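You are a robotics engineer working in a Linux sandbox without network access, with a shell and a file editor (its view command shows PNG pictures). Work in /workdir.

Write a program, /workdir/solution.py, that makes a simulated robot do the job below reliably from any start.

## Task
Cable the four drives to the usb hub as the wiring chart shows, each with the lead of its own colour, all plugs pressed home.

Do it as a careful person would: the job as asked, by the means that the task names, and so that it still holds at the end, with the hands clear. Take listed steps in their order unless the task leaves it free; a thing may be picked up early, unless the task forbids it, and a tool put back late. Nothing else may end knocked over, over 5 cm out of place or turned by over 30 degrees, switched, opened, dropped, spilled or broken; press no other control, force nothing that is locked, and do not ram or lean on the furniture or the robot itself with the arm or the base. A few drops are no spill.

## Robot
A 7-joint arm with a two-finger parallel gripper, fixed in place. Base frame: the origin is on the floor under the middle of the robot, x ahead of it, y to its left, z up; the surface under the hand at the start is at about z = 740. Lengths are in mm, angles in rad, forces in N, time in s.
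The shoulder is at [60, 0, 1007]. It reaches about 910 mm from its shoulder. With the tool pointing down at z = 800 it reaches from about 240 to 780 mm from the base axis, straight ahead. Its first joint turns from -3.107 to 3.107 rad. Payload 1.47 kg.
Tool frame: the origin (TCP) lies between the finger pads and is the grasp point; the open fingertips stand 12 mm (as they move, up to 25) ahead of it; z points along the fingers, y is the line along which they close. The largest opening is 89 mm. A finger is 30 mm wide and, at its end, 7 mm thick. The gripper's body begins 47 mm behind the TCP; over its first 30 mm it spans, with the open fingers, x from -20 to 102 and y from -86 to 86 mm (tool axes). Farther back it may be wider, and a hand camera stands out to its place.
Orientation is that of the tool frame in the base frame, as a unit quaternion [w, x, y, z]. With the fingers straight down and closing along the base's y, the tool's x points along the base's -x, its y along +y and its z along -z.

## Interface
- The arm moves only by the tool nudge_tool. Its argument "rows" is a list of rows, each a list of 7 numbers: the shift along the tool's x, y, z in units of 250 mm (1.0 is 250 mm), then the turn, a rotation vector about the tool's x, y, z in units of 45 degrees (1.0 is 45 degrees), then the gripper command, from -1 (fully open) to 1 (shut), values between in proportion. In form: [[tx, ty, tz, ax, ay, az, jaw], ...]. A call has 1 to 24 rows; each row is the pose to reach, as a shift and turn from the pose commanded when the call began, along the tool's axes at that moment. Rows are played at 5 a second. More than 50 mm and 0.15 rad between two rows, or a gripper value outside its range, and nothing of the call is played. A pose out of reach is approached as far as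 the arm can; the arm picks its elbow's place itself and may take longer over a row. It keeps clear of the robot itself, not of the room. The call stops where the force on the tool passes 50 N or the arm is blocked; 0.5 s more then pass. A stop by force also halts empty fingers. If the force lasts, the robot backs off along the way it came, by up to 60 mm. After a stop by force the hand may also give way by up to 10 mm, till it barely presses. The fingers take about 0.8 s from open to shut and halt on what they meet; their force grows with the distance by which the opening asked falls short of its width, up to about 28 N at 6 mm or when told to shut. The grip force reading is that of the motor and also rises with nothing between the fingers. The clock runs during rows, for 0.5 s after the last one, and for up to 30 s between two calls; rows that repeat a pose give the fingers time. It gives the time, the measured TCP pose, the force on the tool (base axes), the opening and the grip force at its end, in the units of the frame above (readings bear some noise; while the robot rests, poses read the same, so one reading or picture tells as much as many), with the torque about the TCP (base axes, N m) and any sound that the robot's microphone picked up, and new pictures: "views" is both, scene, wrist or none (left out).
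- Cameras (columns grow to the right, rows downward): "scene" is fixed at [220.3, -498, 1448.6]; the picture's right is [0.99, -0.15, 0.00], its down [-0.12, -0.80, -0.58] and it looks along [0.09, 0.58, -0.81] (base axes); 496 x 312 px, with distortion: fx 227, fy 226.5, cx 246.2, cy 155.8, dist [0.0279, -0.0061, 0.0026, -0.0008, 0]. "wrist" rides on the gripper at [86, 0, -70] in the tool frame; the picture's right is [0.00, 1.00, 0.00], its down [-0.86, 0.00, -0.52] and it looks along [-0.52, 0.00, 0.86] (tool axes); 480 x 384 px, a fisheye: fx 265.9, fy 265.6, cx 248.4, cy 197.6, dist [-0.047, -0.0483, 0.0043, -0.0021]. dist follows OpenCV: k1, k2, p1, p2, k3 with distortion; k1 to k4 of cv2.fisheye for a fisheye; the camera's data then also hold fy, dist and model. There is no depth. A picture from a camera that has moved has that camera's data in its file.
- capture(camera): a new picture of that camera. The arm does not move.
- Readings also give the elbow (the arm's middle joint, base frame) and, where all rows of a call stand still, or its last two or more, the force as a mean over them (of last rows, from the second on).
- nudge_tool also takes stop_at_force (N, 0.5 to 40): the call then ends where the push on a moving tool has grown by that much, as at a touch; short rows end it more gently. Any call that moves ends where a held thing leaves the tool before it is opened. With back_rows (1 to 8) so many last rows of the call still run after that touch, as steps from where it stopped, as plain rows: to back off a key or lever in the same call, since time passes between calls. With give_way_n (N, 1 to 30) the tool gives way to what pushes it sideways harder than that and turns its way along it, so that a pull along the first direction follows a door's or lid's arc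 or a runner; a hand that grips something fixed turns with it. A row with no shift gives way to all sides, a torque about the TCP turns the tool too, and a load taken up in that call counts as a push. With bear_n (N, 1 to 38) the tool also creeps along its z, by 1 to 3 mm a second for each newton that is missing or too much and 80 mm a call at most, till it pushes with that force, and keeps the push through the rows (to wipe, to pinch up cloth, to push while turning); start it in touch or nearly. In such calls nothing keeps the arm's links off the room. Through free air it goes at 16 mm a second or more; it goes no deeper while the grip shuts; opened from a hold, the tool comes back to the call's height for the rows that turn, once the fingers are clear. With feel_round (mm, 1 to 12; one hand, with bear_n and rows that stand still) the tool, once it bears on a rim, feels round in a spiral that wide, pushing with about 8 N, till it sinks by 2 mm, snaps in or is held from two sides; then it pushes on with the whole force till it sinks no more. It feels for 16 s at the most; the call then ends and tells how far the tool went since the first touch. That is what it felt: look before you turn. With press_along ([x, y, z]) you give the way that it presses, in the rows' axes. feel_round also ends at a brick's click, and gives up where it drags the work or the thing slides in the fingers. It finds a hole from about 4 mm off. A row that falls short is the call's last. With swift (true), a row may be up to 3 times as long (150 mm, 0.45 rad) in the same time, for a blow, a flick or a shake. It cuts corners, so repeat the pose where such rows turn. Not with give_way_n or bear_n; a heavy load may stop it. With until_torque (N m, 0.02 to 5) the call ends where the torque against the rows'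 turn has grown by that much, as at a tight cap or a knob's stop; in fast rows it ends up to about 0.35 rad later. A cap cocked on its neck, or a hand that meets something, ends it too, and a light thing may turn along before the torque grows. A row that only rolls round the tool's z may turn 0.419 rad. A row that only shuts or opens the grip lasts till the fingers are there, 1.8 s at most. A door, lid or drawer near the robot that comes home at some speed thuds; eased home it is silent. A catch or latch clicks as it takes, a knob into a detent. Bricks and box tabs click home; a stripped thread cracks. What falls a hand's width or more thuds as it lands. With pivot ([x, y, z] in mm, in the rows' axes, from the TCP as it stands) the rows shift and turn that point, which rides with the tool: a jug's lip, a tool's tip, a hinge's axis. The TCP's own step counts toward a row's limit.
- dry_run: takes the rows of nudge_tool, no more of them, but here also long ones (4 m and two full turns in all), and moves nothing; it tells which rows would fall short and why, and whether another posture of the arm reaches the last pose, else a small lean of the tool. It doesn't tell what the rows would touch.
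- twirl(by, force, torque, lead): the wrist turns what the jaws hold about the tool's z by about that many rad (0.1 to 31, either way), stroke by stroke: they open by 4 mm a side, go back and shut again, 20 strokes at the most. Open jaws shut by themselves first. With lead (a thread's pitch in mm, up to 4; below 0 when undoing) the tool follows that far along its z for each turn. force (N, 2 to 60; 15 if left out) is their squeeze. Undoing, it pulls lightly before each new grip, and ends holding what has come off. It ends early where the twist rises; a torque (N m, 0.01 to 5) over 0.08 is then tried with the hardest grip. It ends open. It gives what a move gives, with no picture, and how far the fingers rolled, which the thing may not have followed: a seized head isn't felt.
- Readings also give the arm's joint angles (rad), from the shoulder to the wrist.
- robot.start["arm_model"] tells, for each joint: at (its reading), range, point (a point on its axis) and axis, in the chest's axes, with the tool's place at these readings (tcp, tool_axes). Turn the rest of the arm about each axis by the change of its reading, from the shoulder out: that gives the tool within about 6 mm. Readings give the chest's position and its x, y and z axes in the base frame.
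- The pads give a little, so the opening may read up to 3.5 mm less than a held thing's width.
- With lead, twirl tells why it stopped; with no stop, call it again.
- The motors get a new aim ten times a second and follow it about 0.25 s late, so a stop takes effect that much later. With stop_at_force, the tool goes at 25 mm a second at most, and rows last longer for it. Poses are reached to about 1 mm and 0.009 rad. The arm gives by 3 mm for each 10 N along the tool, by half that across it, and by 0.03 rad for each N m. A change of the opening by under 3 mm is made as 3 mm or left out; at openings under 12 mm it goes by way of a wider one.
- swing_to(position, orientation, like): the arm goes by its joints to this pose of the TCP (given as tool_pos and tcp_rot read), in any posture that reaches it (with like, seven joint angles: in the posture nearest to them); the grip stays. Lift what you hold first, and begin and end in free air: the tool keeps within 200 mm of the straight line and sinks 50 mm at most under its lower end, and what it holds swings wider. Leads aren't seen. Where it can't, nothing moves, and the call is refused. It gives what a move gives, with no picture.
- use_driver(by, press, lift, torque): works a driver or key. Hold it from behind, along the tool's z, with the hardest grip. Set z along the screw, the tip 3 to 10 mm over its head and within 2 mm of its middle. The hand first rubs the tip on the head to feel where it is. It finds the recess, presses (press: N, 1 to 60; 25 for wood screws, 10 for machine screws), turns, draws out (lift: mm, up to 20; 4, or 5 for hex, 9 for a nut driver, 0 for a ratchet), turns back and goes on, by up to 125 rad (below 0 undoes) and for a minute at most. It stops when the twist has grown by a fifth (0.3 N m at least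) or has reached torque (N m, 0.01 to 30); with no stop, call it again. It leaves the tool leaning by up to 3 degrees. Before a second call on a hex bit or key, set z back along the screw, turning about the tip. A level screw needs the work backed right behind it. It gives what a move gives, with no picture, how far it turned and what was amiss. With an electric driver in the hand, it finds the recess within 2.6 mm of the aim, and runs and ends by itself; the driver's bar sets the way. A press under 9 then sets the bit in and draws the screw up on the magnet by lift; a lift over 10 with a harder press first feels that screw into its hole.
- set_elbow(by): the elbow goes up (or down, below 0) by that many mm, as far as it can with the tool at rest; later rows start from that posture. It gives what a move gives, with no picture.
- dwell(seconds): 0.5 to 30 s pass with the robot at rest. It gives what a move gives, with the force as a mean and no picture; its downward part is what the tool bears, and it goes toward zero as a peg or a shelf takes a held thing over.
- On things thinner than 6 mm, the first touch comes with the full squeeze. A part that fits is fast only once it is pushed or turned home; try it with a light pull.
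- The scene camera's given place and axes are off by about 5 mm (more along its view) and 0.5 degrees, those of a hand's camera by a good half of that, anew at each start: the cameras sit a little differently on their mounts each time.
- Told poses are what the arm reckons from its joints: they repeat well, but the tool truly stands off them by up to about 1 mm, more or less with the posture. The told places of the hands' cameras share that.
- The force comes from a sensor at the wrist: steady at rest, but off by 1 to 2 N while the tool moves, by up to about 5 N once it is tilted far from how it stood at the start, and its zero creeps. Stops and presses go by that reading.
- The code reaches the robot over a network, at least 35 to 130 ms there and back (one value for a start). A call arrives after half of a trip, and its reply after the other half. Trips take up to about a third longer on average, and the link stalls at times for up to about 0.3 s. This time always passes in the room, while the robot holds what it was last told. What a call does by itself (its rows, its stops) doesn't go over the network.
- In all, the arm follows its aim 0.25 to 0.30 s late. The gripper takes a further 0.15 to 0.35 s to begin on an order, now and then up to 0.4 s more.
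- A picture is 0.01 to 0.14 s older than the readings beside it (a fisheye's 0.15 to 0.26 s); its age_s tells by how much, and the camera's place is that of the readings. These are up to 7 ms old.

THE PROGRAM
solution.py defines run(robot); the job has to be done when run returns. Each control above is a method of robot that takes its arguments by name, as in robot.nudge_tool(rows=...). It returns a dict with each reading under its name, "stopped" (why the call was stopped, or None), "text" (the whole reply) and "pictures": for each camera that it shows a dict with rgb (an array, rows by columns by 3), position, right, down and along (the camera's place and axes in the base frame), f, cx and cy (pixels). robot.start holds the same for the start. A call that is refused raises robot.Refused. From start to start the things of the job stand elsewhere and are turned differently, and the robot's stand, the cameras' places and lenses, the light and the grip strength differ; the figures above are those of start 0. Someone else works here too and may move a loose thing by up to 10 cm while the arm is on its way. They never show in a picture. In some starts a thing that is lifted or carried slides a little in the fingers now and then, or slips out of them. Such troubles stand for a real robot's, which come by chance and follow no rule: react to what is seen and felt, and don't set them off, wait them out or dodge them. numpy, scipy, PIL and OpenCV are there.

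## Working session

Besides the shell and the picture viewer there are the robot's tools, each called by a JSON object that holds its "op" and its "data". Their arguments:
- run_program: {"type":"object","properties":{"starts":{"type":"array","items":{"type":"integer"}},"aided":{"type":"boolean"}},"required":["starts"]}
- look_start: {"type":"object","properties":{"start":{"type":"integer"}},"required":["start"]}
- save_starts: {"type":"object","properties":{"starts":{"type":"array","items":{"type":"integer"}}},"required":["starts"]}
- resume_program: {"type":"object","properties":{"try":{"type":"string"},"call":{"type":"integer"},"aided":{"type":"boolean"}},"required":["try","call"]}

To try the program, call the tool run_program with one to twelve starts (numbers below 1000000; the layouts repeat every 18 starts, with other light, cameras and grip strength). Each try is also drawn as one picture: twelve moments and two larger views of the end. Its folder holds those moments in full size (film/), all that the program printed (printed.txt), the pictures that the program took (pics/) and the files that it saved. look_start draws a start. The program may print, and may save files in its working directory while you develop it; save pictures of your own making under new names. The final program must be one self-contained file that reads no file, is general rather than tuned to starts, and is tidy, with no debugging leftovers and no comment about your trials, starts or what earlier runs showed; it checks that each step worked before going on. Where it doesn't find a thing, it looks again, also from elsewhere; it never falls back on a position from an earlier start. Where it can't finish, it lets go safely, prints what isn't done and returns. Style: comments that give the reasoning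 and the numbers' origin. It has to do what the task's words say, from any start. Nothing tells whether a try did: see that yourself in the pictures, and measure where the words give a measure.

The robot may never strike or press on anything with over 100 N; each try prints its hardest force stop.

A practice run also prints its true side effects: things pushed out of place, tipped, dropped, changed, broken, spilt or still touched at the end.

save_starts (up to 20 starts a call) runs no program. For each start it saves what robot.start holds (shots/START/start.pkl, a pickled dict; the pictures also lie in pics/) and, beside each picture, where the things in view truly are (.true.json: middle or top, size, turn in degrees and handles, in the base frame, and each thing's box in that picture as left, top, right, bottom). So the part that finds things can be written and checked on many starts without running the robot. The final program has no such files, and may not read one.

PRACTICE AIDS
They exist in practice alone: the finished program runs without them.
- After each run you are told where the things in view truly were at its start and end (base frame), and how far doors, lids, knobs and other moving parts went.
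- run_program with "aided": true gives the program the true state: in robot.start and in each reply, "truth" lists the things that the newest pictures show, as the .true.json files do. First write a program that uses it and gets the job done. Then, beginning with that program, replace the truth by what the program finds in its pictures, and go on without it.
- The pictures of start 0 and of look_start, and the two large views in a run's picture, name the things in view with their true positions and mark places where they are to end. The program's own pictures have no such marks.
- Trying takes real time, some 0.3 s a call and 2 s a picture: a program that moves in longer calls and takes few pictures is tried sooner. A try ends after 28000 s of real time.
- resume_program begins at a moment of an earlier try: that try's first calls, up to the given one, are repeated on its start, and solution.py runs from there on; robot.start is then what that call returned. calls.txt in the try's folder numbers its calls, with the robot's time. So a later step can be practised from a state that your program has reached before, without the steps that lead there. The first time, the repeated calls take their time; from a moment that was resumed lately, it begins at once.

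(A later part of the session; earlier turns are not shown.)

```bash
cd /workdir; cat src/e_plan.py
```

```text
# ---------------------------------------------------------------- planning

class Hold:
    """One way of holding a plug. `tool` is the hand's pose in the plug's axes. `roll` (quarter
    turns) picks the face that the hand comes from, and the fingers lean toward the tip by `lean`
    degrees. They take either the body, with their lowest corner level with its far face, or the
    neck, with that corner `depth` past the axis. The body slips at about 27 N, which some ports
    need and more; held by the neck, the plug bears on the fingers with its shoulders."""

    def __init__(self, lean, depth, camera_ahead, roll):
        self.lean, self.by_neck, self.camera_ahead, self.roll = lean, depth is not None, camera_ahead, roll
        self.width, height = (PLUG_THICK, PLUG_WIDTH) if roll % 2 else (PLUG_WIDTH, PLUG_THICK)
        self.opening = self.width + GRASP_PLAY
        along, rise = FINGER_HALF * np.cos(np.radians(lean)), FINGER_HALF * abs(np.sin(np.radians(lean)))
        self.cost = 0.01 * abs(lean - 50) + roll % 2
        if not camera_ahead:                        # it sees the plug from behind, the worse the more it leans
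            self.cost += 1 + 0.08 * max(lean, 0)
        if self.by_neck:
            def front(level_):                      # how far the fingertips reach forward up to a level
                return along * min((level_ + depth) / (rise + 1e-9) - 1, 1)

            self.width, back = NECK_WIDTH, SHELL + BODY + 1.5 + front(height / 2)
            self.contact = PLUG_LENGTH - back + front(0)
            self.cost += 0.2 * (NECK - self.contact) + 1.5 * (lean == 0)     # held square, the plug tilts most easily
        else:
            # The lowest corner is on the body, and the shell stays free to enter a port.
            back = max(SHELL + 1 + along, 28 - along) if lean >= 0 else 16 + along
            depth, self.contact = height / 2 - TIP_CLEARANCE, BODY
            self.cost += 3
        R = leaning(0, lean) if camera_ahead else leaning(np.pi, -lean)
        fingertips = np.array([-back, 0, rise - depth])
        self.tool = Pose(np.zeros(3), turn([roll * np.pi / 2, 0, 0])) @ Pose(fingertips - FINGER_TIP * R[:, 2], R)
        self.plug = self.tool.inverse()
        self.name = f"{'N' if self.by_neck else 'B'}{lean}/{depth:.0f}{'a' if camera_ahead else 'b'}{roll}"   # DBG
    def __repr__(self): return self.name   # DBG


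# Lean and depth: the deeper holds of the neck are for a plug whose cable has raised its tail.
HOLD_SHAPES = ([(lean, None) for lean in (-40, -20, 0, 15, 30, 40, 50)]
               + [(0, 3.8), (45, 3.8), (52, 3.8), (58, 3.8), (48, 8), (58, 8), (68, 8),
                  (15, 12), (22, 15), (30, 17.5), (38, 19.5), (45, 21), (60, 23.5)])
HOLDS = [hold for hold in (Hold(*shape, camera_ahead, roll) for shape in HOLD_SHAPES
                           for camera_ahead in (True, False) for roll in range(4)) if hold.contact > 3.4]
# A first plug's way down to its port: how far inside the free plug's landing place, how high over
# the table, and its dip. The free plug hangs 300 mm lower and 80 mm farther out. It stands on its
# tip at the second halt; the last 60 mm topple it and drag it onto its flat face.
LAYING = ((20, 380, 0.5), (20, 295, 0.7), (120, 200, 1.0))


@dataclasses.dataclass
class Step:
    """Take `plug` in `hold` at the stand `grasp` to the stand `goal`: its port in the row `name`, or
    without one a place on the table. A lead's first plug leaves the other end lying in the direction
    `away` from its port. Without a plug, the lead is fetched by its cable."""
    cost: float
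    colour: int
    plug: Pose = None
    hold: Hold = None
    grasp: Stand = None
    goal: Stand = None
    name: str = None
    away: np.ndarray = None


def cheapest(options):
    """The stand or step of least cost; None if none is possible."""
    return min((option for option in options if option and np.isfinite(option.cost)), key=lambda option: option.cost, default=None)


def stand_off(tool, distance=55):
    """Where the hand comes from to take a plug."""
    return tool.shifted(unit(UP - 2 * tool.z) * distance)


def jaws(tool, gap):
    """The ends of the fingers and the space between them."""
    return Box((-FINGER_HALF, -gap / 2 - 7, -20), (FINGER_HALF, gap / 2 + 7, FINGER_TIP), tool)


def bend_of(plug):
    """Where the stiff cable can first be taken as bent."""
    return plug.at(PLUG_TAIL - [25, 0, 0])


class Planner:
    """Weighs poses and ways by how near they bring the arm to what is on the bench."""

    def __init__(self, kinematics, bench):
        self.kinematics, self.bench = kinematics, bench
        self.dice = np.random.default_rng(0)

    def _balls(self, postures, gap):
        """The hand's, wrist's and forearm's balls from the TCP, for each posture, and their radii."""
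        p, R, joints, _ = self.kinematics.forward(postures)
        hand = hand_balls(gap)
        links = np.stack([joints[:, 5] + share * (joints[:, 3] - joints[:, 5]) for share in (0, 0.3, 0.6, 1)], axis=1)
        return (np.concatenate([hand[:, :3] @ R.transpose(0, 2, 1), links - p[:, None]], axis=1),
                np.r_[hand[:, 3], 60, 60, 70, 70])

    def _gaps(self, centres, radii):
        """How far balls are from solid things, from the table and from cables."""
        cables = cKDTree(np.vstack(self.bench.cables)).query(centres, distance_upper_bound=70)[0]
        return self.bench.room(centres) - radii, centres[..., 2] - self.bench.table - radii, cables - radii

    def weigh(self, poses, gap, cable_cost=0.006):
        """A Stand for each pose; its cost is infinite where the arm cannot be there."""
        if not poses:
            return []
        postures, cost = self.kinematics.postures(poses)
        offsets, radii = self._balls(postures, gap)
        solid, table, cable = self._gaps(np.array([pose.p for pose in poses])[:, None] + offsets, radii)
        fingers = np.minimum(solid, table + 5)[:, :FINGER_BALLS].min(axis=1)    # they may touch the table
        rest = np.minimum(solid, table)[:, FINGER_BALLS:].min(axis=1)
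        cost += 0.3 * np.maximum(4 - fingers, 0) + 0.1 * np.maximum(15 - rest, 0)
        cost += cable_cost * np.maximum(6 - cable[:, FINGER_BALLS:], 0).sum(axis=1)
        cost[(fingers < -0.5) | (rest < 4)] = np.inf
        return [Stand(*entry) for entry in zip(poses, postures, cost, cable.min(axis=1))]

    def pick(self, poses, gap, extra_costs, limit=np.inf):
        """The best Stand for one of several poses in free air that would all serve. It keeps well
        clear of the cables, which catch in the fingers' knuckles."""
        stands = self.weigh(poses, gap, 0.03)
        for stand, extra in zip(stands, extra_costs):
            stand.cost += extra + 0.25 * max(0, 25 - stand.clearance)
        best = cheapest(stands)
        if not best or best.cost > limit:
            raise Trouble("a pose is out of reach")
        return best

    def beside(self, stand, pose):
        """The Stand for a pose near that of `stand`."""
        postures, _ = self.kinematics.solve(pose.p[None], pose.R[None], stand.posture[None], rounds=12)
        return Stand(pose, postures[0])

    def grasps(self, plug, colour, present=True):
        """{hold: stand} for the holds in which a plug can be taken. Unless that is its `present` place,
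        its own cable will lie otherwise than now."""
        holds = [hold for hold in HOLDS if (plug @ hold.tool).z[2] < -0.2 and abs((plug @ hold.tool).y[2]) < 0.75
                 and self.headroom(plug @ hold.tool, hold.opening, plug) > (-0.5 if hold.by_neck else -5)]
        own, cable = Box((-PLUG_LENGTH - 60, -15, -15), (5, 15, 15), plug), self.bench.cables[colour][:None if present else 0]
        strays = np.vstack([cable[own.distance(cable) > 0], self.bench.other_cables(colour)])
        near = cKDTree(cable[np.linalg.norm(cable - plug.p, axis=1) < 190])     # a push on this part tilts the plug
        found = {}
        for gap in sorted({hold.opening for hold in holds}):
            kind, balls = [hold for hold in holds if hold.opening == gap], hand_balls(gap)[FINGER_BALLS:]
            tools = [self.off_ground(plug @ hold.tool, gap, plug) for hold in kind]
            stands = self.weigh(tools + [stand_off(tool) for tool in tools], gap, 0.02)
            for hold, stand, before in zip(kind, stands, stands[len(kind):]):
                pinched = min(0.3 * np.sum(jaws(stand.pose, gap).distance(strays) < CABLE_RADIUS), 4)
                pushed = np.clip(np.max(balls[:, 3] + CABLE_RADIUS - near.query(stand.pose.at(balls[:, :3]))[0]), 0, 12)
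                raised = (stand.pose.p - (plug @ hold.tool).p)[2]
                stand.cost = max(stand.cost, before.cost) + pinched + 0.35 * pushed + 0.5 * raised
                if np.isfinite(stand.cost):
                    found[hold] = stand
        return found

    def off_ground(self, tool, gap, plug):
        """The pose, raised as far as is needed to keep the fingers off what lies under the plug."""
        return tool.shifted(UP * max(0, TIP_CLEARANCE - self.headroom(tool, gap, plug)))

    def headroom(self, tool, gap, plug):
        return jaws(tool, gap).corners()[:, 2].min() - self.bench.ground(plug.p)

    def winding(self, start, end, hold, anchor):
        """The cost of how far the cable, which runs to `anchor`, is wound round the hand once the
        plug has been carried from one stand to another."""
        sides = self.kinematics.forward(np.linspace(start.posture, end.posture, 8))[1][:, :, 1]
        backs = np.cross(sides, UP if hold.camera_ahead else -UP)
        leads = (anchor - np.linspace(start.pose.p, end.pose.p, 8)) * [1, 1, 0]
        angle = abs(np.unwrap(np.arctan2((leads * sides).sum(axis=1), (leads * backs).sum(axis=1)))[-1])
        return 0.3 * angle + 2 * max(0, angle - 1.7) ** 2

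    def seatings(self, colour, name, ways, holds):
        """Steps, so far without a grasp, that set a plug into its port in a row."""
        pairs = list(itertools.product(holds, ways))
        tools = [standing(self.bench.port(colour, name), way).shifted(-UP * SHELL) @ hold.tool for hold, way in pairs]
        return [Step(hold.cost + stand.cost, colour, hold=hold, goal=Stand(stand.pose.shifted(UP * SHELL), stand.posture), name=name)
                for (hold, _), stand in zip(pairs, self.weigh(tools, 12)) if stand.pose.z[2] < 0.05 and np.isfinite(stand.cost)]

    def next_seatings(self, colour):
        """The seatings for a lead's next plug. Those of a first plug also bear the cost of what they
        leave to do: the hand leans to one side of the bench and the free end lies on the other."""
        names = self.bench.open_ports(colour)
        seconds = [self.seatings(colour, name, (1, -1), HOLDS) for name in names]
        if len(names) == 1:
            return seconds[0]
        holds = [hold for hold in HOLDS if hold.by_neck and hold.camera_ahead and hold.lean >= 45 and not hold.roll]
        firsts = []
        for (name, later), side in itertools.product(zip(names, seconds[::-1]), (1, -1)):
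            cost, free = min(self.landings(colour, name, side), key=lambda landing: landing[0])
            second = self.insertion(later, self.grasps(free, colour, False), bend_of(standing(self.bench.port(colour, name))))
            away = level(heading_of(free.x))
            DBG2('   first', COLOURS[colour], name, side, round(cost, 1), away @ self.bench.site.R, second and (round(second.cost, 1), second.hold))
            firsts += [dataclasses.replace(step, cost=step.cost + cost + (second.cost if second else 12), away=away)
                       for step in self.seatings(colour, name, [-side], holds)]
        return firsts

    def landed(self, colour, name, away):
        """How the free plug lies when its lead arches from its port in a row in the direction `away`."""
        distance, dip = LANDING[name]
        plug = plug_at(self.bench.port(colour, name).p + distance * away, heading_of(away), dip)
        return plug.shifted(UP * (self.bench.table - lowest(plug)))

    def landings(self, colour, name, side):
        """(cost, pose) on one side for the free plug of a lead that is plugged into a row. They lie
        beside the hub, where the table is clear. Straight along the row the cable is not twisted."""
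        bench, others = self.bench, cKDTree(self.bench.other_cables(colour)[:, :2])
        port = bench.port(colour, name)
        arches = [[bench.port(c, name).p for name in bench.rows] for c in range(4) if not bench.open_ports(c)]
        for y in range(-60, 61, 30):
            skew = (y - bench.site.local(port.p)[1]) / LANDING[name][0]
            away = bench.site.R @ unit([side * np.sqrt(max(1 - skew ** 2, 0.1)), skew, 0])
            plug = self.landed(colour, name, away)
            place = plug.at(PLUG_MIDDLE)
            trail = np.linspace(port.p + 30 * away, place, 30)
            squeeze = min([np.hypot(*(trail - end).T[:2]).min() for arch in arches for end in arch], default=99)
            yield (4 * skew ** 2 + 0.08 * max(0, 90 - bench.room(place + UP * 20)) + 0.05 * max(0, 40 - others.query(place[:2])[0])
                   + 0.15 * max(0, 15 - squeeze) + 4 * sum(crossing(port.p, place, *arch) for arch in arches)), plug

    def insertion(self, seatings, grasps, anchor):
        """The best Step that joins one of the grasps to one of the seatings, or None."""
        steps = [dataclasses.replace(step, cost=step.cost + grasps[step.hold].cost, grasp=grasps[step.hold])
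                 for step in seatings if step.hold in grasps]
        for step in steps:
            if step.away is None:
                step.cost += self.winding(step.grasp, step.goal, step.hold, anchor)
            else:                                   # it is turned away from the robot as it is lifted; then the lead hangs free
                step.cost += 1 - (step.grasp.pose @ step.hold.plug).x @ self.bench.site.y
        return cheapest(steps)

    def twists(self, tool, port):
        """The angles by which there is room to turn the hand about a port."""
        found = [0.0]
        for side in (1, -1):
            angles = side * TWIST * np.arange(1, 5)
            stands = self.weigh([tool.turned(UP * angle, port.p) for angle in angles], NECK_WIDTH)
            found += angles[np.isfinite(np.cumsum([stand.cost for stand in stands]))].tolist()
        return found

    def halts(self, step):
        """The stands by which a plug is carried. With a first plug the lead is lifted till it hangs,
        taken round the front of the hub, and let down so that its free end falls outward. A second
        plug goes over the lead's fixed end, so that the cable is not wound round other leads."""
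        site, fixed = self.bench.site, self.bench.fixed_end(step.colour)

        def halt(place, heading, dip):
            home = unit((self.kinematics.shoulder - place) * [1, 1, 0])
            changes = list(itertools.product((0, -40, 40), (0, 45, 90), (0, -0.4, 0.4, -0.8, 0.8), (0, -0.35, 0.35, 0.7)))
            return self.pick([plug_at(place + UP * rise + home * nearer, heading + turned, dip + dipped) @ step.hold.tool
                              for rise, nearer, turned, dipped in changes], NECK_WIDTH, np.abs(changes) @ [0.02, 0.03, 2, 1])

        if step.away is not None:
            foot = np.array([*self.landed(step.colour, step.name, step.away).at(PLUG_MIDDLE)[:2], self.bench.table])
            inward, x = heading_of(-step.away), site.local(step.plug.p)[0]
            sides = [np.sign(x), -np.sign(x)] if x * (step.away @ site.x) < 0 else [np.sign(x)]
            return ([halt(site.at([200 * side, 10, HANG]), heading_of(site.y), 0.45) for side in sides]
                    + [halt(foot - step.away * inside + UP * height, inward, dip) for inside, height, dip in LAYING])
        if not fixed or not step.name:
            return []
        posture = 0.6 * step.grasp.posture + 0.4 * step.goal.posture
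        R = self.kinematics.forward(posture[None])[1][0]
        tail = bend_of(fixed) + UP * 150 + 60 * unit((step.plug.p - fixed.p) * [1, 1, 0])
        return [self.beside(Stand(None, posture), Pose(tail - R @ bend_of(step.hold.plug), R))]

    def brushes(self, start, end, gap):
        """Whether the hand comes near a raised cable on the straight way between two stands."""
        offsets, radii = self._balls(np.linspace(start.posture, end.posture, 12), gap)
        points = np.vstack(self.bench.cables)
        raised = cKDTree(points[points[:, 2] > self.bench.table + 20])
        return np.min(raised.query(np.linspace(start.pose.p, end.pose.p, 12)[:, None] + offsets)[0] - radii) < 20

    def route(self, start, end, gap, hold=None, anchor=None, pull_cost=1.0):
        """Stands that lead from `start` to `end` over two corners, which are found by trying many.
        A held plug should stay within the cable's reach of `anchor`."""
        postures = np.linspace(start.posture, end.posture, 21)
        places, axes, joints, _ = self.kinematics.forward(postures)
        wrists = joints[:, 5] - places
        offsets, radii = self._balls(postures, gap)
        keep = np.r_[0:FINGER_BALLS:3, FINGER_BALLS:len(radii)]
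        offsets, radii = offsets[:, keep], radii[keep]
        if hold:
            offsets = np.concatenate([offsets, hold.plug.at([[-5, 0, 0], PLUG_MIDDLE]) @ axes.transpose(0, 2, 1)], axis=1)
            radii = np.r_[radii, 8, 9]
        ends = np.array([[*start.pose.p, 0], [*end.pose.p, 20]])        # place, and index of the posture

        def costs(corners):
            knots = np.concatenate([np.broadcast_to(ends[:1], (len(corners), 1, 4)), corners,
                                    np.broadcast_to(ends[1:], (len(corners), 1, 4))], axis=1)
            legs = np.diff(knots, axis=1)
            way = (knots[:, :-1, None] + legs[:, :, None] * np.linspace(0.125, 1, 8)[:, None]).reshape(len(knots), -1, 4)
            strides = np.repeat(np.linalg.norm(legs * [1, 1, 1, 6], axis=2), 8, axis=1) / 8
            turned = np.rint(way[..., 3]).astype(int)
            solid, table, cable = self._gaps(way[:, :, None, :3] + offsets[turned], radii)
            room = np.minimum(solid, table).min(axis=2)
            cost = 0.3 + 0.05 * np.maximum(22 - room, 0) ** 2 + 0.03 * np.maximum(15 - cable, 0).sum(axis=2)
            stretch = np.linalg.norm(way[..., :3] + wrists[turned] - self.kinematics.shoulder, axis=2)
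            cost += 0.02 * (stretch - np.clip(stretch, 200, 620)) ** 2      # beyond, the elbow is folded or straight
            cost = (cost * strides).sum(axis=1) + 500 * np.maximum(6 - room.min(axis=1), 0)
            if anchor is not None:
                lead = way[..., :3] + (axes @ bend_of(hold.plug))[turned] - anchor
                swept = self._gaps(anchor + lead[:, :, None] * np.array([0.3, 0.5, 0.7, 0.9])[:, None], 0)[2]
                cost += (0.03 * np.maximum(22 - swept, 0).sum(axis=2) * strides).sum(axis=1)
                span = np.linalg.norm(lead, axis=2)
                cost += pull_cost * np.maximum(span.max(axis=1) - np.maximum(CABLE_REACH, span[:, -1]), 0) ** 2
            return cost, room.min(axis=1)

        straight = np.linspace(*ends, 4)[1:3]
        if costs(straight[None])[0][0] < 0.3 * np.linalg.norm((ends[1] - ends[0]) * [1, 1, 1, 6]) + 5:
            return [end]
        tries = np.array([straight] + [[[*ends[0, :2], z, 0], [*ends[1, :2], z, 20]]
                                       for z in self.bench.table + np.arange(80, 360, 30)])
        for spread in (70, 50, 30, 15):
            tries = np.concatenate([tries, tries[self.dice.integers(len(tries), size=60)]
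                                    + self.dice.normal(size=(60, 2, 4)) * spread * [1, 1, 0.7, 0.1]])
            tries[..., 3] = np.sort(np.clip(np.rint(tries[..., 3]), 0, 20))
            tries = tries[np.argsort(costs(tries)[0])[:6]]
        for corners, room in zip(tries, costs(tries)[1]):
            turned = corners[:, 3].astype(int)
            solved, good = self.kinematics.solve(corners[:, :3], axes[turned], postures[turned], rounds=16)
            if good.all() and room > 0:
                DBG('  route', self.bench.site.local(corners[:, :3]).round().tolist(), turned, round(room), costs(corners[None])[0].round())
                return [Stand(Pose(p, R), q) for p, R, q in zip(corners[:, :3], axes[turned], solved)] + [end]
        raise Trouble("no free way was found for the arm")

    def resting_places(self, colour, anchor):
        """(cost, pose) of places where a plug of this lead would stay as it is laid down."""
        for name in self.bench.rows:
            if (colour, name) in self.bench.seated:
                return [landing for side in (1, -1) for landing in self.landings(colour, name, side)]
        site, others = self.bench.site, cKDTree(self.bench.other_cables(colour)[:, :2])
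        places = []
        for x, y, heading in itertools.product(range(-240, 241, 20), range(-40, 221, 20), np.radians(range(0, 360, 20))):
            if abs(x) >= 140:                       # beside the hub and the drives, where the leads lay
                plug = plug_at(site.at([x, y, PLUG_THICK / 2]), heading_of(site.x) + heading)
                reach = bend_of(plug) - anchor
                kink = abs(wrap(heading_of(plug.x) - heading_of(reach)))         # it would spring back from that
                slack = CABLE_REACH - np.linalg.norm(reach)
                if slack > 0 and kink < 1.2:
                    crowd = max(0, 40 - others.query(plug.at(PLUG_MIDDLE)[:2])[0])
                    places.append((0.08 * crowd + kink ** 2 + 0.01 * slack, plug))
        return sorted(places, key=lambda place: place[0])[:150:3]

    def staging(self, colour, seatings, grasps, anchor):
        """The best Step that lays a plug down where it can then be taken for one of the seatings, or None."""
        holds = [hold for hold in grasps if not hold.by_neck]
        steps = []
        for cost, plug in self.resting_places(colour, anchor):
            later = self.insertion(seatings, self.grasps(plug, colour, False), anchor)
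            tools = [plug @ Pose(UP * (PLUG_WIDTH - PLUG_THICK) / 2 * (hold.roll % 2), turn([-hold.roll * np.pi / 2, 0, 0]))
                     @ hold.tool for hold in holds if later]
            steps += [Step(cost + later.cost + grasps[hold].cost + stand.cost + 0.01 * abs(hold.lean)
                           + self.winding(grasps[hold], stand, hold, anchor), colour, hold=hold, grasp=grasps[hold], goal=stand)
                      for hold, stand in zip(holds, self.weigh(tools, PLUG_WIDTH + GRASP_PLAY)) if np.isfinite(stand.cost)]
        return cheapest(steps)

    def cable_pieces(self, colour, root):
        """(place, direction, length of cable from `root`) for clear, fairly level pieces of a lead."""
        cable, places, tangents = self.bench.cables[colour], [root], [UP]
        for point in cable:
            patch = cable[np.linalg.norm(cable - point, axis=1) < 12]
            place = patch.mean(axis=0)
            if len(patch) >= 10 and np.linalg.norm(places - place, axis=1).min() > 10:
                _, spread, axes = np.linalg.svd(patch - place, full_matrices=False)
                if spread[1] < 0.5 * spread[0]:
                    places.append(place)
                    tangents.append(axes[0])
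        lengths, before = shortest_path(minimum_spanning_tree(distance_matrix(places, places)), directed=False,
                                        indices=0, return_predecessors=True)
        return [(place, tangent * np.sign(tangent @ (place - places[i])), length)
                for place, tangent, length, i in zip(places, tangents, lengths, before) if abs(tangent[2]) < 0.75]

    def fetching(self, colour):
        """How to draw a lead out to the side by its cable: the stands at which the hand pinches it,
        passes over the bench, and lets go."""
        bench, site, fixed = self.bench, self.bench.site, self.bench.fixed_end(colour)
        root = fixed.at(PLUG_TAIL) if fixed else site.at([0, 90, 50])
        ways = []
        for (place, tangent, length), side, ahead in itertools.product(self.cable_pieces(colour, root), (1, -1), (1, -1)):
            radius = min(0.8 * length, CABLE_REACH) if fixed else CABLE_REACH
            goal = root + side * radius * site.x
            R = leaning(heading_of(ahead * tangent), 0)
            pinch = self.off_ground(Pose(place + UP * (FINGER_TIP - 10), R), CABLE_GAP, Pose(place, R))
            cost = (0.05 * max(0, 210 - abs(site.local(goal)[0])) + 0.01 * np.linalg.norm(goal - place) + 2 * self.dice.random()
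                    + np.sum(jaws(pinch, CABLE_GAP).distance(bench.other_cables(colour)) < CABLE_RADIUS))
            top = root + UP * radius if fixed else (place + goal) / 2 + UP * 150
            if radius > 80:
                ways.append((cost, pinch, top, Pose(goal + UP * 20, leaning(heading_of(ahead * side * site.x), 0))))
        plans = [(cost + start.cost + end.cost + 0.5 * np.abs(start.posture - end.posture).max(), start, top, end)
                 for (cost, _, top, _), start, end in zip(ways, *(self.weigh([way[k] for way in ways], CABLE_GAP) for k in (1, 3)))]
        cost, start, top, end = min(plans, key=lambda plan: plan[0], default=[np.inf] * 4)
        if cost > 15:                               # as where another lead lies between the fingers
            raise Trouble(f"the {COLOURS[colour]} lead cannot be taken")
        halfway = (start.posture + end.posture) / 2
        DBG('FETCH', COLOURS[colour], round(cost, 1), site.local(start.pose.p), site.local(end.pose.p))
        return start, self.beside(Stand(None, halfway), Pose(top + UP * 15, self.kinematics.forward(halfway[None])[1][0])), end
```

```bash
cd /workdir; sed -n 1,260p src/f_job.py
```

```text
# ---------------------------------------------------------------- the job

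# Outlooks round the bench: the camera's place in site axes, the tool's heading and its lean.
SURVEY = [((-220, 0, 300), 90, 30), ((-160, 190, 300), 90, 15), ((0, 150, 380), 90, 15),
          ((160, 190, 300), 90, 15), ((220, 0, 300), 90, 30), ((0, -20, 380), 90, 30)]
# Where the tip is tried, in mm along and across the row, and at how many twists. A port's mouth
# catches it from 1.5 mm off.
PECKS = ((0, 0, 7), (2.2, 0, 5), (-2.2, 0, 5), (0, -2, 3), (0, 2, 3), (0, 0, 9))
PRESSES = ((22, 0), (32, 1.8), (42, 3.5))           # N, and how far the tip must have sunk before; ports take 11 to 39 N
MOST_STEPS = 40                                     # about ten are needed when all goes well


class Peck:
    """One try at a port, on whose mouth the plug's tip should stand with the hand at `aim`."""

    def __init__(self, arm, port, aim):
        self.arm, self.port, self.aim = arm, port, aim
        self.twist = 0.0
        self.free = self.touched = None             # the force reading before the touch, and the hand's pose at it

    def seat(self, twists, count):
        """Gives whether the plug went home; if not, it is lifted again."""
        arm = self.arm
        arm.snapped = False
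        self.touch_down()
        self.search(twists, count)
        arm.ease()
        if arm.snapped:
            return True
        if not arm.shift(UP * (self.aim.p[2] + 6 - arm.pose.p[2]), step=1.5, stop_at_force=4) or self.sunk() < 3:
            return False
        # It withstands a light pull, so it is in the port. Unheard, it is home if it is all the way in.
        home = self.press(PRESSES[-1][0]) and self.sunk() > SHELL - 1
        arm.ease()
        return arm.snapped or home

    def touch_down(self):
        arm, aim = self.arm, self.aim
        arm.reach(Pose([*aim.p[:2], max(aim.p[2] + 4, arm.pose.p[2])], aim.R))
        self.free = arm.force
        arm.touch(aim.p - UP * 10 - arm.pose.p)
        DBG('    touch', (arm.pose.p - aim.p) @ self.port.R, 'free', self.free)
        self.touched = Pose([*arm.pose.p[:2], min(arm.pose.p[2], aim.p[2])], aim.R)    # any higher, it was a cable

    def sunk(self):
        return self.touched.p[2] - self.arm.pose.p[2]

    def twisted(self):
        return self.touched.turned(UP * self.twist, self.port.p)

    def press(self, force):
        straight = self.arm.push(force, self.free, self.twisted().p)
        DBG('    ', force, 'sink', round(self.sunk(), 1), (self.arm.force - self.free) @ self.port.R, self.arm.gap, self.arm.snapped)
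        return straight

    def search(self, twists, count):
        """The plug may sit rolled in the fingers, so it is tried at up to `count` twists till the
        mouth catches it, and then at those round the twist that let it sink deepest."""
        arm, depths = self.arm, {}
        while self.press(12) and not arm.snapped:
            depths[self.twist] = self.sunk()
            deepest = max(depths, key=depths.get)
            caught = depths[deepest] > (1.3 if self.twist else 0.8)     # a tip on the rim does not sink so far
            if caught and self.sunk() > depths[deepest] - 0.5:
                for force, depth in PRESSES:
                    if arm.snapped or self.sunk() < depth or not self.press(force):
                        break
            middle = deepest if caught else 0.0
            left = [twist for twist in twists if twist not in depths
                    and (abs(twist - middle) < 2.5 * TWIST if caught else len(depths) < count)]
            if arm.snapped or not left:
                return
            below = -UP * (self.sunk() + 2)         # twisted under more than a light push, the tip walks off
            arm.move(self.twisted().shifted(below), step=8)
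            self.twist = min(left, key=lambda twist: abs(twist - middle) + 0.1 * abs(twist) + 0.01 * abs(twist - self.twist))
            DBG('    twist', round(self.twist, 2))
            arm.move(self.twisted().shifted(below))


class Job:
    def __init__(self, robot):
        self.robot, self.arm, self.kinematics = robot, Arm(robot), Kinematics(robot.start)
        self.mount = np.zeros(6)
        self.bench = self.planner = None
        self.brushed = np.zeros(3)                  # where the hand last was close to a raised cable
        self.tried = [collections.Counter() for _ in COLOURS]       # so that what has not helped is not chosen again and again

    # -- moving and looking

    def here(self):
        return Stand(self.arm.pose, self.arm.joints)

    def swing(self, stand, laden=False):
        """Go straight to a stand. `laden` with a lead, or where one may have caught on the hand, go
        slowly and by feel: the hub slides at a pull of about 10 N, and a hanging plug must not be set swinging."""
        arm, planner = self.arm, self.planner

        def wary(goal):
            return laden or np.linalg.norm(arm.pose.p - self.brushed) < 120 or planner.brushes(self.here(), goal, arm.gap)

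        for station in self.kinematics.stations(self.here(), stand, 0.8 if wary(stand) else np.inf):
            before, force = arm.pose, arm.force
            if planner.brushes(self.here(), station, arm.gap):
                self.brushed = before.p
            stopped = arm.creep_to(station) if wary(station) else arm.swing_to(station)
            if stopped or np.linalg.norm(arm.force) > max(8, np.linalg.norm(force) + 3):       # more than a tilt explains
                DBG('  PULL', arm.force, stopped, self.bench.site.local(arm.pose.p))
                arm.move(before, stop_at_force=10)
                raise Trouble(f"a move ended early ({stopped or 'something held the hand back'})")
            if np.linalg.norm(arm.pose.p - station.pose.p) > 25:
                raise Trouble("a pose was not reached")

    def travel(self, stand, **carrying):
        for halt in self.planner.route(self.here(), stand, self.arm.gap, **carrying):
            self.swing(halt, bool(carrying))

    def picture(self):
        view = View(self.robot.capture(camera="wrist")["pictures"]["wrist"], self.mount)
        if self.bench and self.bench.chart:
            self.bench.shade(view, self.arm.pose, self.arm.gap)
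        return view

    def look(self, place, heading, lean):
        """A picture from about `place` (site axes), with the tool's heading and lean in degrees."""
        site = self.bench.site
        ahead = heading_of(site.x) + np.radians(heading)
        eye, wanted = site.at(place), leaning(ahead, lean)
        sight = leaning(ahead, lean - 25)[:, 2]     # about the picture's middle; it keeps pointing at the same spot
        changes = list(itertools.product((0, -50, 50), (0, -50, -100, 50, 100), (0, 50), (0, -35, 35)))
        poses = []
        for *shift, turned in changes:
            R = turn(np.cross(site.R @ shift, sight) / place[2]) @ turn(sight * np.radians(turned)) @ wanted
            poses.append(Pose(eye + site.R @ shift - R @ CAMERA_AT, R))
        return self.look_from(self.planner.pick(poses, FULL_GAP, 0.01 * np.abs(changes).sum(axis=1)))

    def look_from(self, stand):
        self.travel(stand)
        if self.arm.gap < FULL_GAP - 5:
            self.arm.grip(FULL_GAP)                 # open fingers hide least
        return self.picture()

    def look_round(self, outlooks):
        """Pictures from those of the outlooks that can be reached."""
        views = []
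        for outlook in outlooks:
            try:
                views.append(self.look(*outlook))
            except Trouble as trouble:
                DBG('TROUBLE look', outlook, trouble)
                print(f"A view was left out: {trouble}.")
        if len(views) <= len(outlooks) / 2:
            raise Trouble("too few of the places to look from were reached")
        return views

    # -- getting to know the bench

    def set_rows(self, rows):
        self.bench = Bench(rows)
        self.planner = Planner(self.kinematics, self.bench)

    def find_bench(self, aside):
        """Find the hub and the drives, calibrate the hand camera on their ports, and read the
        chart. `aside` shifts the first looks, for another try."""
        scene = View(self.robot.capture(camera="scene")["pictures"]["scene"])
        score, bank = find_bank(scene, Pose.flat([200, 0, TABLE_Z + DRIVE_SIZE[2]], 0), 650, range(-180, 0, 15))
        if score < 0.3:
            raise Trouble("the drives were not seen")
        self.set_rows({"hub": Pose(bank.at([0, -110, HUB_SIZE[2] - DRIVE_SIZE[2]]), bank.R), "bank": bank})
        overview = self.look((aside, 70, 340), 90, 20)
        _, bank = find_bank(overview, bank, 100, range(-20, 21, 4))
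        _, hub = find_hub(overview, self.bench.rows["hub"], 120, range(-24, 25, 3))
        bank_score, bank = find_marks(overview, bank, PORTS, 20, range(-12, 13))
        hub_score, hub = find_marks(overview, hub, PORTS, 5, range(-3, 4))
        DBG('scores', np.round([score, bank_score, hub_score], 2).tolist())
        if min(bank_score, hub_score) < 0.35:
            raise Trouble("the ports were not seen")
        self.set_rows({"hub": hub, "bank": bank})
        chart_views = self.look_round([((x + aside, 130, 400), 90, 55) for x in (90, 0, -90)])
        # The mount shows in views from opposite headings, from near and far, and at the picture's rim.
        views = [overview] + self.look_round([((0, 50, 270), 180, 25), ((-150, 50, 210), 180, -20),
                                              ((150, 50, 210), 0, -20), ((0, 50, 270), 0, 25)])
        rise = self.feel_hub_top() - hub.p[2]
        views.append(self.picture())
        round_views = self.look_round(SURVEY)
        self.mount, rows, miss = calibrate(views + round_views, {name: row.shifted(UP * rise) for name, row in self.bench.rows.items()})
        DBG('calibrated', self.mount, round(miss, 2), 'rise', round(rise, 1))
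        if miss > 1:
            raise Trouble("the views of the ports do not agree")
        for view in chart_views:
            view.remount(self.mount)
        self.set_rows(rows)
        self.bench.note_prints(round_views)
        self.bench.read_drives(overview)
        self.bench.chart, self.bench.port_of["hub"] = read_chart(chart_views, rows["bank"])

    def feel_hub_top(self):
        """Its height by a light touch, which is surer than the pictures' depth."""
        hub = self.bench.rows["hub"]
        self.arm.grip(PLUG_WIDTH)
        poses = [Pose(hub.at([0, -15, FINGER_TIP + 12]), leaning(heading_of(hub.x) + turned, 0)) for turned in (1.0, 1.5, 2.0)]
        self.travel(self.planner.pick(poses, PLUG_WIDTH, [0, 0, 0]))
        if not self.arm.touch(-UP * 24):
            raise Trouble("the hub's top was not felt")
        top = self.arm.pose.p[2] - FINGER_TIP
        self.arm.shift(UP * 20)
        self.arm.grip(FULL_GAP)
        return top

    def survey(self, elsewhere):
        """Look at the whole bench from all round and note where everything is now. If the free
        end of a lead that has been begun is not seen, look again from other places."""
        bench = self.bench
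        first = int(np.argmin([np.linalg.norm(bench.site.at(place) - self.arm.pose.p) for place, _, _ in SURVEY]))
        views = self.look_round([(place + elsewhere * self.planner.dice.uniform(-50, 50, 3) * [1, 1, 0], *angles)
                                 for place, *angles in SURVEY[first:] + SURVEY[:first]])
        bench.update(views, self.arm.pops)
        self.arm.pops = 0
        DBG_SURVEY(self, views)
        if not elsewhere and any(len(bench.open_ports(c)) == 1 and not bench.plugs[c] for c in range(4)):
            self.survey(True)
            return
        for colour in range(4):
            if len(bench.open_ports(colour)) == 1 and bench.plugs[colour]:
                bench.plugs[colour] = [self.inspect(bench.plugs[colour][0], colour, views)]

    def inspect(self, plug, colour, views):
        """The pose of a plug that its arched cable may have tilted and rolled. Only low views from its
        sides show that well; they are taken through the open fingers, 50 degrees off the tool's axis."""
        middle, near = plug.at(PLUG_MIDDLE), []
        changes = list(itertools.product((0, -0.4, 0.4, -0.8, 0.8), (0, -10, -20), (0, -10, 8), (0, 40, 80)))
        for side in (1, -1):
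            poses = []
            for turned, steeper, wider, farther in changes:
                heading = heading_of(plug.x) + side * np.pi / 2 + turned
                R = leaning(heading, wider - steeper - 15)
                poses.append(Pose(middle - leaning(heading, -65 - steeper)[:, 2] * (200 + farther) - R @ CAMERA_AT, R))
            try:
                near.append(self.look_from(self.planner.pick(poses, FULL_GAP, np.abs(changes) @ [1, 0.06, 0.01, 0.01], 3)))
            except Trouble as trouble:
                DBG('TROUBLE inspect', trouble)
                print(f"A view was left out: {trouble}.")
        match = self.bench.pin_down(PlugFit(near + views, colour, middle), plug) if near else None
        DBG('  inspected', len(near), match and (round(match.overlap, 2), DBG_PLUG(match.plug, colour, 8)))
        return match.plug if match and match.overlap > 0.55 else plug

    # -- handling a plug

    def take(self, plug, colour, hold, stand):
        """Grip a plug about in the given hold. Gives its pose in the hand."""
        def tool():
            return self.planner.off_ground(plug @ hold.tool, hold.opening, plug)

        self.arm.grip(hold.opening)
        self.travel(self.planner.beside(stand, stand_off(stand.pose)))
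        plug = self.sight_plug(plug, colour, True) if self.bench.resting(plug) else self.sight_twice(plug, colour)
        before = plug
        for distance in (28, 10):                   # nearer pictures tell more
            self.approach(stand_off(tool(), distance))
            plug = self.sight_plug(plug, colour)
        if plug.x[2] < -0.5 or plug.x[2] < -0.1 and np.linalg.norm(plug.p - before.p) > 3:
```

```bash
cd /workdir; sed -n 261,500p src/f_job.py; cat dev/build.sh; cat dev/devtail.py
```

```text
            plug = self.sight_twice(plug, colour)   # the hand may have pushed the cable, which tilts the plug
        goal = tool()
        self.approach(goal.shifted(UP * 1.5))
        if self.planner.headroom(goal, hold.opening, plug) < 2:
            # Touching the table tells just how deep the plug will sit in the fingers.
            self.arm.touch(goal.p - UP * 6 - self.arm.aim.p)
            DBG('  touched', self.arm.pose.p - goal.p)
            rise = UP * np.clip(self.planner.headroom(self.arm.pose, hold.opening, plug), -2, 2)
            goal, plug = goal.shifted(rise), plug.shifted(rise)
        self.arm.reach(goal)
        seen = self.sight_plug(plug, colour)
        pinch = PLUG_TAIL + [NECK / 2, 0, 0] if hold.by_neck else PLUG_MIDDLE
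        moved = seen.at(pinch) - plug.at(pinch)
        self.arm.reach(goal.shifted(moved))
        self.arm.grip(0)
        held = self.arm.pose.inverse() @ plug.shifted(moved)
        DBG('  gripped', self.arm.gap, DBG_HELD(self.arm.pose @ held, colour))
        self.check_grip(hold)
        self.bench.cables[colour] = np.zeros((0, 3))
        return Pose(held.p * [1, 0, 1], hold.plug.R)        # the pads centre and square it

    def approach(self, goal):
        if self.arm.move(goal, step=5, stop_at_force=6) and np.linalg.norm(self.arm.pose.p - goal.p) > 2.5:
            raise Trouble("the hand met something")

    def sight_plug(self, plug, colour, needed=False):
        """Where the plug is now. One picture shows no depth, so its height and tilt are kept. Near
        the fingers it may be hidden; unless a sight is `needed`, it is then taken to have stayed."""
        fit = PlugFit([self.picture()], colour, plug.at(PLUG_MIDDLE))
        if not needed and not fit.shows(plug):
            DBG('  hidden')
            return plug
        return self.confirmed(fit.refine(fit.nearest(plug), np.eye(3)[:2], UP), colour)

    def sight_twice(self, plug, colour):
        """The plug's place and tilt, from rolling the hand to either side."""
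        middle, views = self.arm.aim, []
        for angle in (0.35, -0.35):
            self.approach(middle @ Pose(np.zeros(3), turn(UP * angle)))
            views.append(self.picture())
        self.approach(middle)
        fit, ground = PlugFit(views, colour, plug.at(PLUG_MIDDLE)), self.bench.ground(plug.p) if self.bench.resting(plug) else None
        starts = [fit.nearest(plug.turned(angle * level(heading_of(plug.x) + np.pi / 2), plug.p)) for angle in (0, -0.35)]
        return self.confirmed(max(fit.refine(start, np.eye(3), [start.y, start.z], ground) for start in starts), colour)

    @staticmethod
    def confirmed(match, colour):
        DBG('  close', round(match.overlap, 2), DBG_PLUG(match.plug, colour))
        if match.overlap < 0.55:
            raise Trouble(f"the {COLOURS[colour]} plug was not where it had been seen")
        return match.plug

    def check_grip(self, hold):
        if abs(self.arm.gap - hold.width) > GRIP_PLAY:
            raise Trouble(f"the fingers are {self.arm.gap:.0f} mm apart, not {hold.width:.0f} mm as on a plug")

    def carry(self, step, halts, goal, least_gap):
        """Lift the held plug and take it by the halts to the stand `goal`."""
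        arm = self.arm
        tied, anchor = bool(self.bench.fixed_end(step.colour)), self.anchor(step.plug, step.colour)
        stopped = arm.shift(unit(2 * UP - arm.pose.z) * 30, step=4, stop_at_force=6)
        if stopped:
            raise Trouble(f"the {COLOURS[step.colour]} lead was not lifted ({stopped})")
        for stand in [*halts, goal]:
            if step.away is not None:               # the lead hangs, and at last lies where it was let down
                at_port = np.linalg.norm(stand.pose.p - step.goal.pose.p) < 50
                anchor = bend_of(self.planner.landed(step.colour, step.name, step.away)) if at_port else None
            self.travel(stand, hold=step.hold, anchor=anchor, pull_cost=1.0 if tied else 0.1)
            if arm.gap < least_gap:
                raise Trouble(f"the {COLOURS[step.colour]} plug slipped: the fingers are {arm.gap:.0f} mm apart")
            DBG_CARRY(self, step)

    def lay_down(self, step, halts, stand):
        self.carry(step, halts, self.planner.beside(stand, stand.pose.shifted(UP * 25)), CABLE_RADIUS)
        self.arm.touch(-UP * 27, step=3)
        self.arm.shift(UP * 1.5)

    def put_back(self, step, halts):
        """Take a lead back the way it came. Failing that, lower it where it is rather than drop it."""
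        arm = self.arm
        passed = np.argmin([np.linalg.norm(stand.pose.p - arm.pose.p) for stand in [step.grasp, *halts, step.goal]])
        try:
            self.lay_down(step, halts[:passed][::-1], step.grasp)
        except Trouble as trouble:
            DBG('TROUBLE put back', trouble)
            print(f"The lead was not put back: {trouble}.")
            if arm.gap > CABLE_RADIUS:
                arm.shift(-UP * max(arm.pose.p[2] - self.bench.ground(arm.pose.p) - 80, 1), stop_at_force=4)

    def fetch(self, colour):
        """Draw a lead out to the side by its cable, for a plug that is hidden or cannot be taken."""
        pinch, top, end = self.planner.fetching(colour)
        self.arm.grip(CABLE_GAP)
        self.travel(self.planner.beside(pinch, stand_off(pinch.pose)))
        self.approach(pinch.pose.shifted(UP * 4))
        self.arm.touch(pinch.pose.p - self.arm.aim.p)
        self.arm.grip(0)
        if self.arm.gap < CABLE_RADIUS:
            raise Trouble(f"the {COLOURS[colour]} cable was missed")
        self.swing(top, True)
        self.swing(end, True)

    def insert(self, step, halts, held):
        """Set the held plug into its port and press it till it snaps home."""
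        port = self.bench.port(step.colour, step.name)
        tool = step.goal.pose @ step.hold.plug @ held.inverse()
        self.carry(step, halts, self.planner.beside(step.goal, tool.shifted(UP * HOVER)), step.hold.width - GRIP_PLAY)
        twists = self.planner.twists(tool.shifted(-UP * SHELL), port)
        for along, across, count in PECKS:
            # A tip that is off along the row is so in part because the plug is tilted in the fingers.
            aim = tool.turned(-port.y * along / 80, port.p).shifted(port.R @ [along, across, 0])
            DBG('  peck', along, across, count, round(min(twists), 2), round(max(twists), 2))
            self.arm.move(aim.shifted(UP * 4), step=4, stop_at_force=5)
            self.check_grip(step.hold)
            if Peck(self.arm, port, aim).seat(twists, count):
                self.bench.seated.add((step.colour, step.name))
                return
            DBG('     ', DBG_HELD(standing(port), step.colour))
        raise Trouble(f"the {COLOURS[step.colour]} plug did not go home")

    def let_go(self):
        """Open a little, back out the way the hand points, and rise over the cables. Where one of
        them holds the hand down, give it slack and slide out from under it."""
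        arm = self.arm
        if arm.gap < PLUG_WIDTH + 4:
            arm.grip(PLUG_WIDTH + 6)
        height = self.bench.table + CABLE_TOP + FINGER_TIP
        if arm.pose.p[2] > height - 30:
            return
        arm.shift(-arm.pose.z * 70, step=5, stop_at_force=6)
        low, ahead = arm.pose, unit(np.cross(arm.pose.y, UP))
        for aside in (0 * UP, ahead, -ahead, low.y, -low.y):
            arm.move(low.shifted(60 * aside), step=5, stop_at_force=6)
            if not arm.shift(UP * max(height - arm.pose.p[2], 1), step=8, stop_at_force=6):
                return
            DBG('  withdrawn: held down', arm.force, self.bench.site.local(arm.pose.p))
            arm.shift(UP * (low.p[2] - arm.pose.p[2]), step=8, stop_at_force=10)

    # -- choosing what to do

    def anchor(self, plug, colour):
        """Where the lead's other end is."""
        others = [other for other in [self.bench.fixed_end(colour), *self.bench.plugs[colour]] if other and other is not plug]
        return bend_of(others[0]) if others else bend_of(plug) - plug.x * CABLE_REACH

    def step_for(self, colour, bound):
        """The best next step for a lead. Laying a plug down elsewhere first is slow to plan, so that
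        is only looked into where it might cost less than `bound` and the other steps."""
        bench, planner, tried = self.bench, self.planner, self.tried[colour]
        begun = bool(bench.fixed_end(colour))
        bias = -10 * begun + 1.5 * tried["any"]     # finish a lead before the next one lands on it
        best = Step(bias + (14 if begun else 25) + 3 * tried["fetch"], colour)
        seatings = planner.next_seatings(colour) if bench.plugs[colour] else []
        plugs = [(plug, planner.grasps(plug, colour)) for plug in bench.plugs[colour][:2 - begun]]
        for _, grasps in plugs:
            for hold, grasp in grasps.items():
                grasp.cost += 1.5 * tried[hold]
        for staged, (plug, grasps) in itertools.product((False, True), plugs):
            extra = bias + staged * (3 + 3 * begun + 2 * tried["stage"])
            if grasps and extra + cheapest(grasps.values()).cost + 2 * staged < min(bound, best.cost):
                anchor = self.anchor(plug, colour)
                step = planner.staging(colour, seatings, grasps, anchor) if staged else planner.insertion(seatings, grasps, anchor)
                DBG2('  option', COLOURS[colour], staged, bench.site.local(plug.p).round(), step and (round(step.cost + extra, 1), step.hold, step.name))
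                if step and step.cost + extra < best.cost:
                    best = dataclasses.replace(step, cost=step.cost + extra, plug=plug)
        return best

    def choose(self):
        best = None
        for colour in sorted(range(4), key=lambda c: len(self.bench.open_ports(c))):
            if self.bench.open_ports(colour) and (not best or best.cost > 0):
                best = cheapest([best, self.step_for(colour, best.cost if best else np.inf)])
        return best

    def advance(self):
        step = self.choose()
        colour, tried = step.colour, self.tried[step.colour]
        tried.update(["any", step.hold, step.name or ("stage" if step.plug else "fetch")])
        if not step.plug:
            DBG('DO', COLOURS[colour], 'Fetch - fetch way 0')
            self.fetch(colour)
            return
        DBG('DO', COLOURS[colour], step.name or 'Stage', step.hold, 'direct', round(step.cost, 1), 'way', round((step.goal.pose @ step.hold.plug).z @ self.bench.site.x))
        halts = self.planner.halts(step)
        held = self.take(step.plug, colour, step.hold, step.grasp)
        try:
            if step.name:
                self.insert(step, halts, held)
                tried.clear()
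            else:
                self.lay_down(step, halts, step.goal)
                tried["any"] -= 1
        except Trouble:
            if self.arm.gap > CABLE_RADIUS:         # the lead is still in the fingers
                self.put_back(step, halts)
            raise

    def get_ready(self):
        for aside in (0, -60, 60, 0):
            try:
                return self.find_bench(aside)
            except Trouble as trouble:
                DBG('TROUBLE', trouble)
                print(f"Looking again: {trouble}.")
                if self.bench:
                    self.let_go()
                self.bench = None
        return None

    def work(self):
        self.get_ready()
        if not self.bench:
            print("Not done: the hub, the drives and the chart were not found, so nothing was plugged in.")
            return
        worked = True
        for steps_left in range(MOST_STEPS, -1, -1):
            try:
                self.survey(elsewhere=not worked)
                if len(self.bench.seated) == 8 or not steps_left:
                    break
                self.advance()
                worked = True
            except Trouble as trouble:
                DBG('TROUBLE', trouble, trouble.__context__ or '')
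                DBG_SHOT()
                print(f"Trying again: {trouble}.")
                worked = False
            self.let_go()
        self.let_go()
        missing = [f"{COLOURS[colour]} lead to the {name}" for colour in range(4) for name in self.bench.open_ports(colour)]
        print(f"Not done: {', '.join(missing)}." if missing else "All eight plugs are home.")


def run(robot):
    Job(robot).work()
#!/bin/bash
# dev/build.sh [extra.py]: dev build with logging;  dev/build.sh final: clean build
cd /workdir
if [ "$1" = final ]; then cat src/*.py | grep -v 'DBG' > solution.py; else cat src/*.py $1 dev/devtail.py > solution.py; fi
python3 -m py_compile solution.py && wc -l solution.py


# ---- dev only
import pickle, time, traceback
np.set_printoptions(precision=1, suppress=True, linewidth=200, legacy='1.25') if np.__version__[0]=='2' else np.set_printoptions(precision=1, suppress=True, linewidth=200)
LOG = []; STATES = []; TRUTH = []
def DBG(*a): print(f'[{SPY.n}]', *a, file=OUT, flush=True)
def DBG2(*a): pass
def DBG_SHOT(): SPY.capture(camera='wrist')
def DBG_PLUG(plug, c, back=1):
    T = [t for n, r in LOG[-back:] for t in r.get('truth') or [] if t['name'] == COLOURS[c] + ' usb plug']; m = plug.at([-22, 0, 0])
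    s = f"dip{np.degrees(np.arcsin(-plug.x[2])):.0f} roll{np.degrees(np.arcsin(plug.y[2])):.0f}"
    if not T: return s
    t = min(T, key=lambda t: np.linalg.norm(t['centre'] - m))
    return f"err{(m - t['centre']) @ plug.R} tdip{90 - t['tilt']} " + s
def DBG_HELD(near, c):
    if 'truth' not in SPY.start: return ''
    T = [t for t in SPY.capture(camera='wrist').get('truth') or [] if t['name'] == COLOURS[c] + ' usb plug']
    if not T: return ''
    t = min(T, key=lambda t: np.linalg.norm(t['centre'] - near.p)); return f"true{near.local(t['centre']) + [22,0,0]} tilt{t['tilt']} yaw{(t['yaw']-np.degrees(heading_of(near.y))+90)%180-90:.0f}"
def DBG_SURVEY(job, views):
    b = job.bench; STATES.append((SPY.n, len(LOG), job.mount, {k: (r.p, r.R) for k, r in b.rows.items()}, (b.chart.pose.p, b.chart.pose.R), set(b.seated), b.port_of))
    DBG('SURVEY t', SPY.last['clock'], 'hub', b.rows['hub'].at([0, HUB_MIDDLE, 0]), round(np.degrees(heading_of(b.rows['hub'].x)), 1), 'bank', b.rows['bank'].at([0, BANK_MIDDLE, 0]), sorted(COLOURS[c][0] + n[0] for c, n in b.seated))
    for c in range(4):
        if b.plugs[c]: DBG('   ', COLOURS[c][0], ' | '.join(f"{b.site.local(p.at(PLUG_MIDDLE)).round()} h{np.degrees(heading_of(p.x @ b.site.R)):.0f} {DBG_PLUG(p, c, 6)}" for p in b.plugs[c]))
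class Spy:
    def __init__(s, robot): s.r = robot; s.start = robot.start; s.Refused = robot.Refused; s.last = robot.start; s.n = 0
    def __getattr__(s, name):
        def call(**kw):
            r = getattr(s.r, name)(**kw); s.n += 1
            if 'tool_pos' in r: s.last = r
            if name == 'capture':
                LOG.append((str(s.n), dict(r, **{k: s.last[k] for k in ('tool_pos', 'tcp_rot', 'finger_gap', 'joint angles')})))
            else:
                TRACE.write(f"{s.n} {name[:5]} t={r.get('clock')} p={r.get('tool_pos')} F={r.get('force')} T={r.get('ft_torque')} gap={r.get('finger_gap')} q={np.round(r.get('joint angles',0),1).tolist()} {r.get('heard') or ''} {(r['stopped'] or '')[:70]}\n"); TRACE.flush()
            return r
        return call
_run = run
def run(robot):
    global SPY, TRACE, OUT
    pickle.dump(dict(robot.start), open('start.pkl', 'wb')); TRACE = open('trace.txt', 'w'); OUT = open('dbg.txt', 'w'); SPY = Spy(robot); t = time.time()
    try: _run(SPY)
    except Exception: DBG(traceback.format_exc()); print('CRASH')
    finally:
        [pickle.dump(LOG[k:k + 55], open(f'log_{k // 55:02d}.pkl', 'wb')) for k in range(0, len(LOG), 55)]; pickle.dump(STATES, open('states.pkl', 'wb')); TRACE.close(); print('real', round(time.time() - t), 'cpu', round(time.process_time()))
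def DBG_CARRY(job, step):
    return
    r = SPY.capture(camera='scene'); LOG.pop(); s = job.bench.site
    DBG('  carry', s.local(job.arm.pose.p).round(), [(s.local(t['centre']).round().tolist(), t['tilt']) for t in r.get('truth') or [] if t['name'] == COLOURS[step.colour] + ' usb plug' and np.linalg.norm(t['centre'] - job.arm.pose.p) > 80])
```

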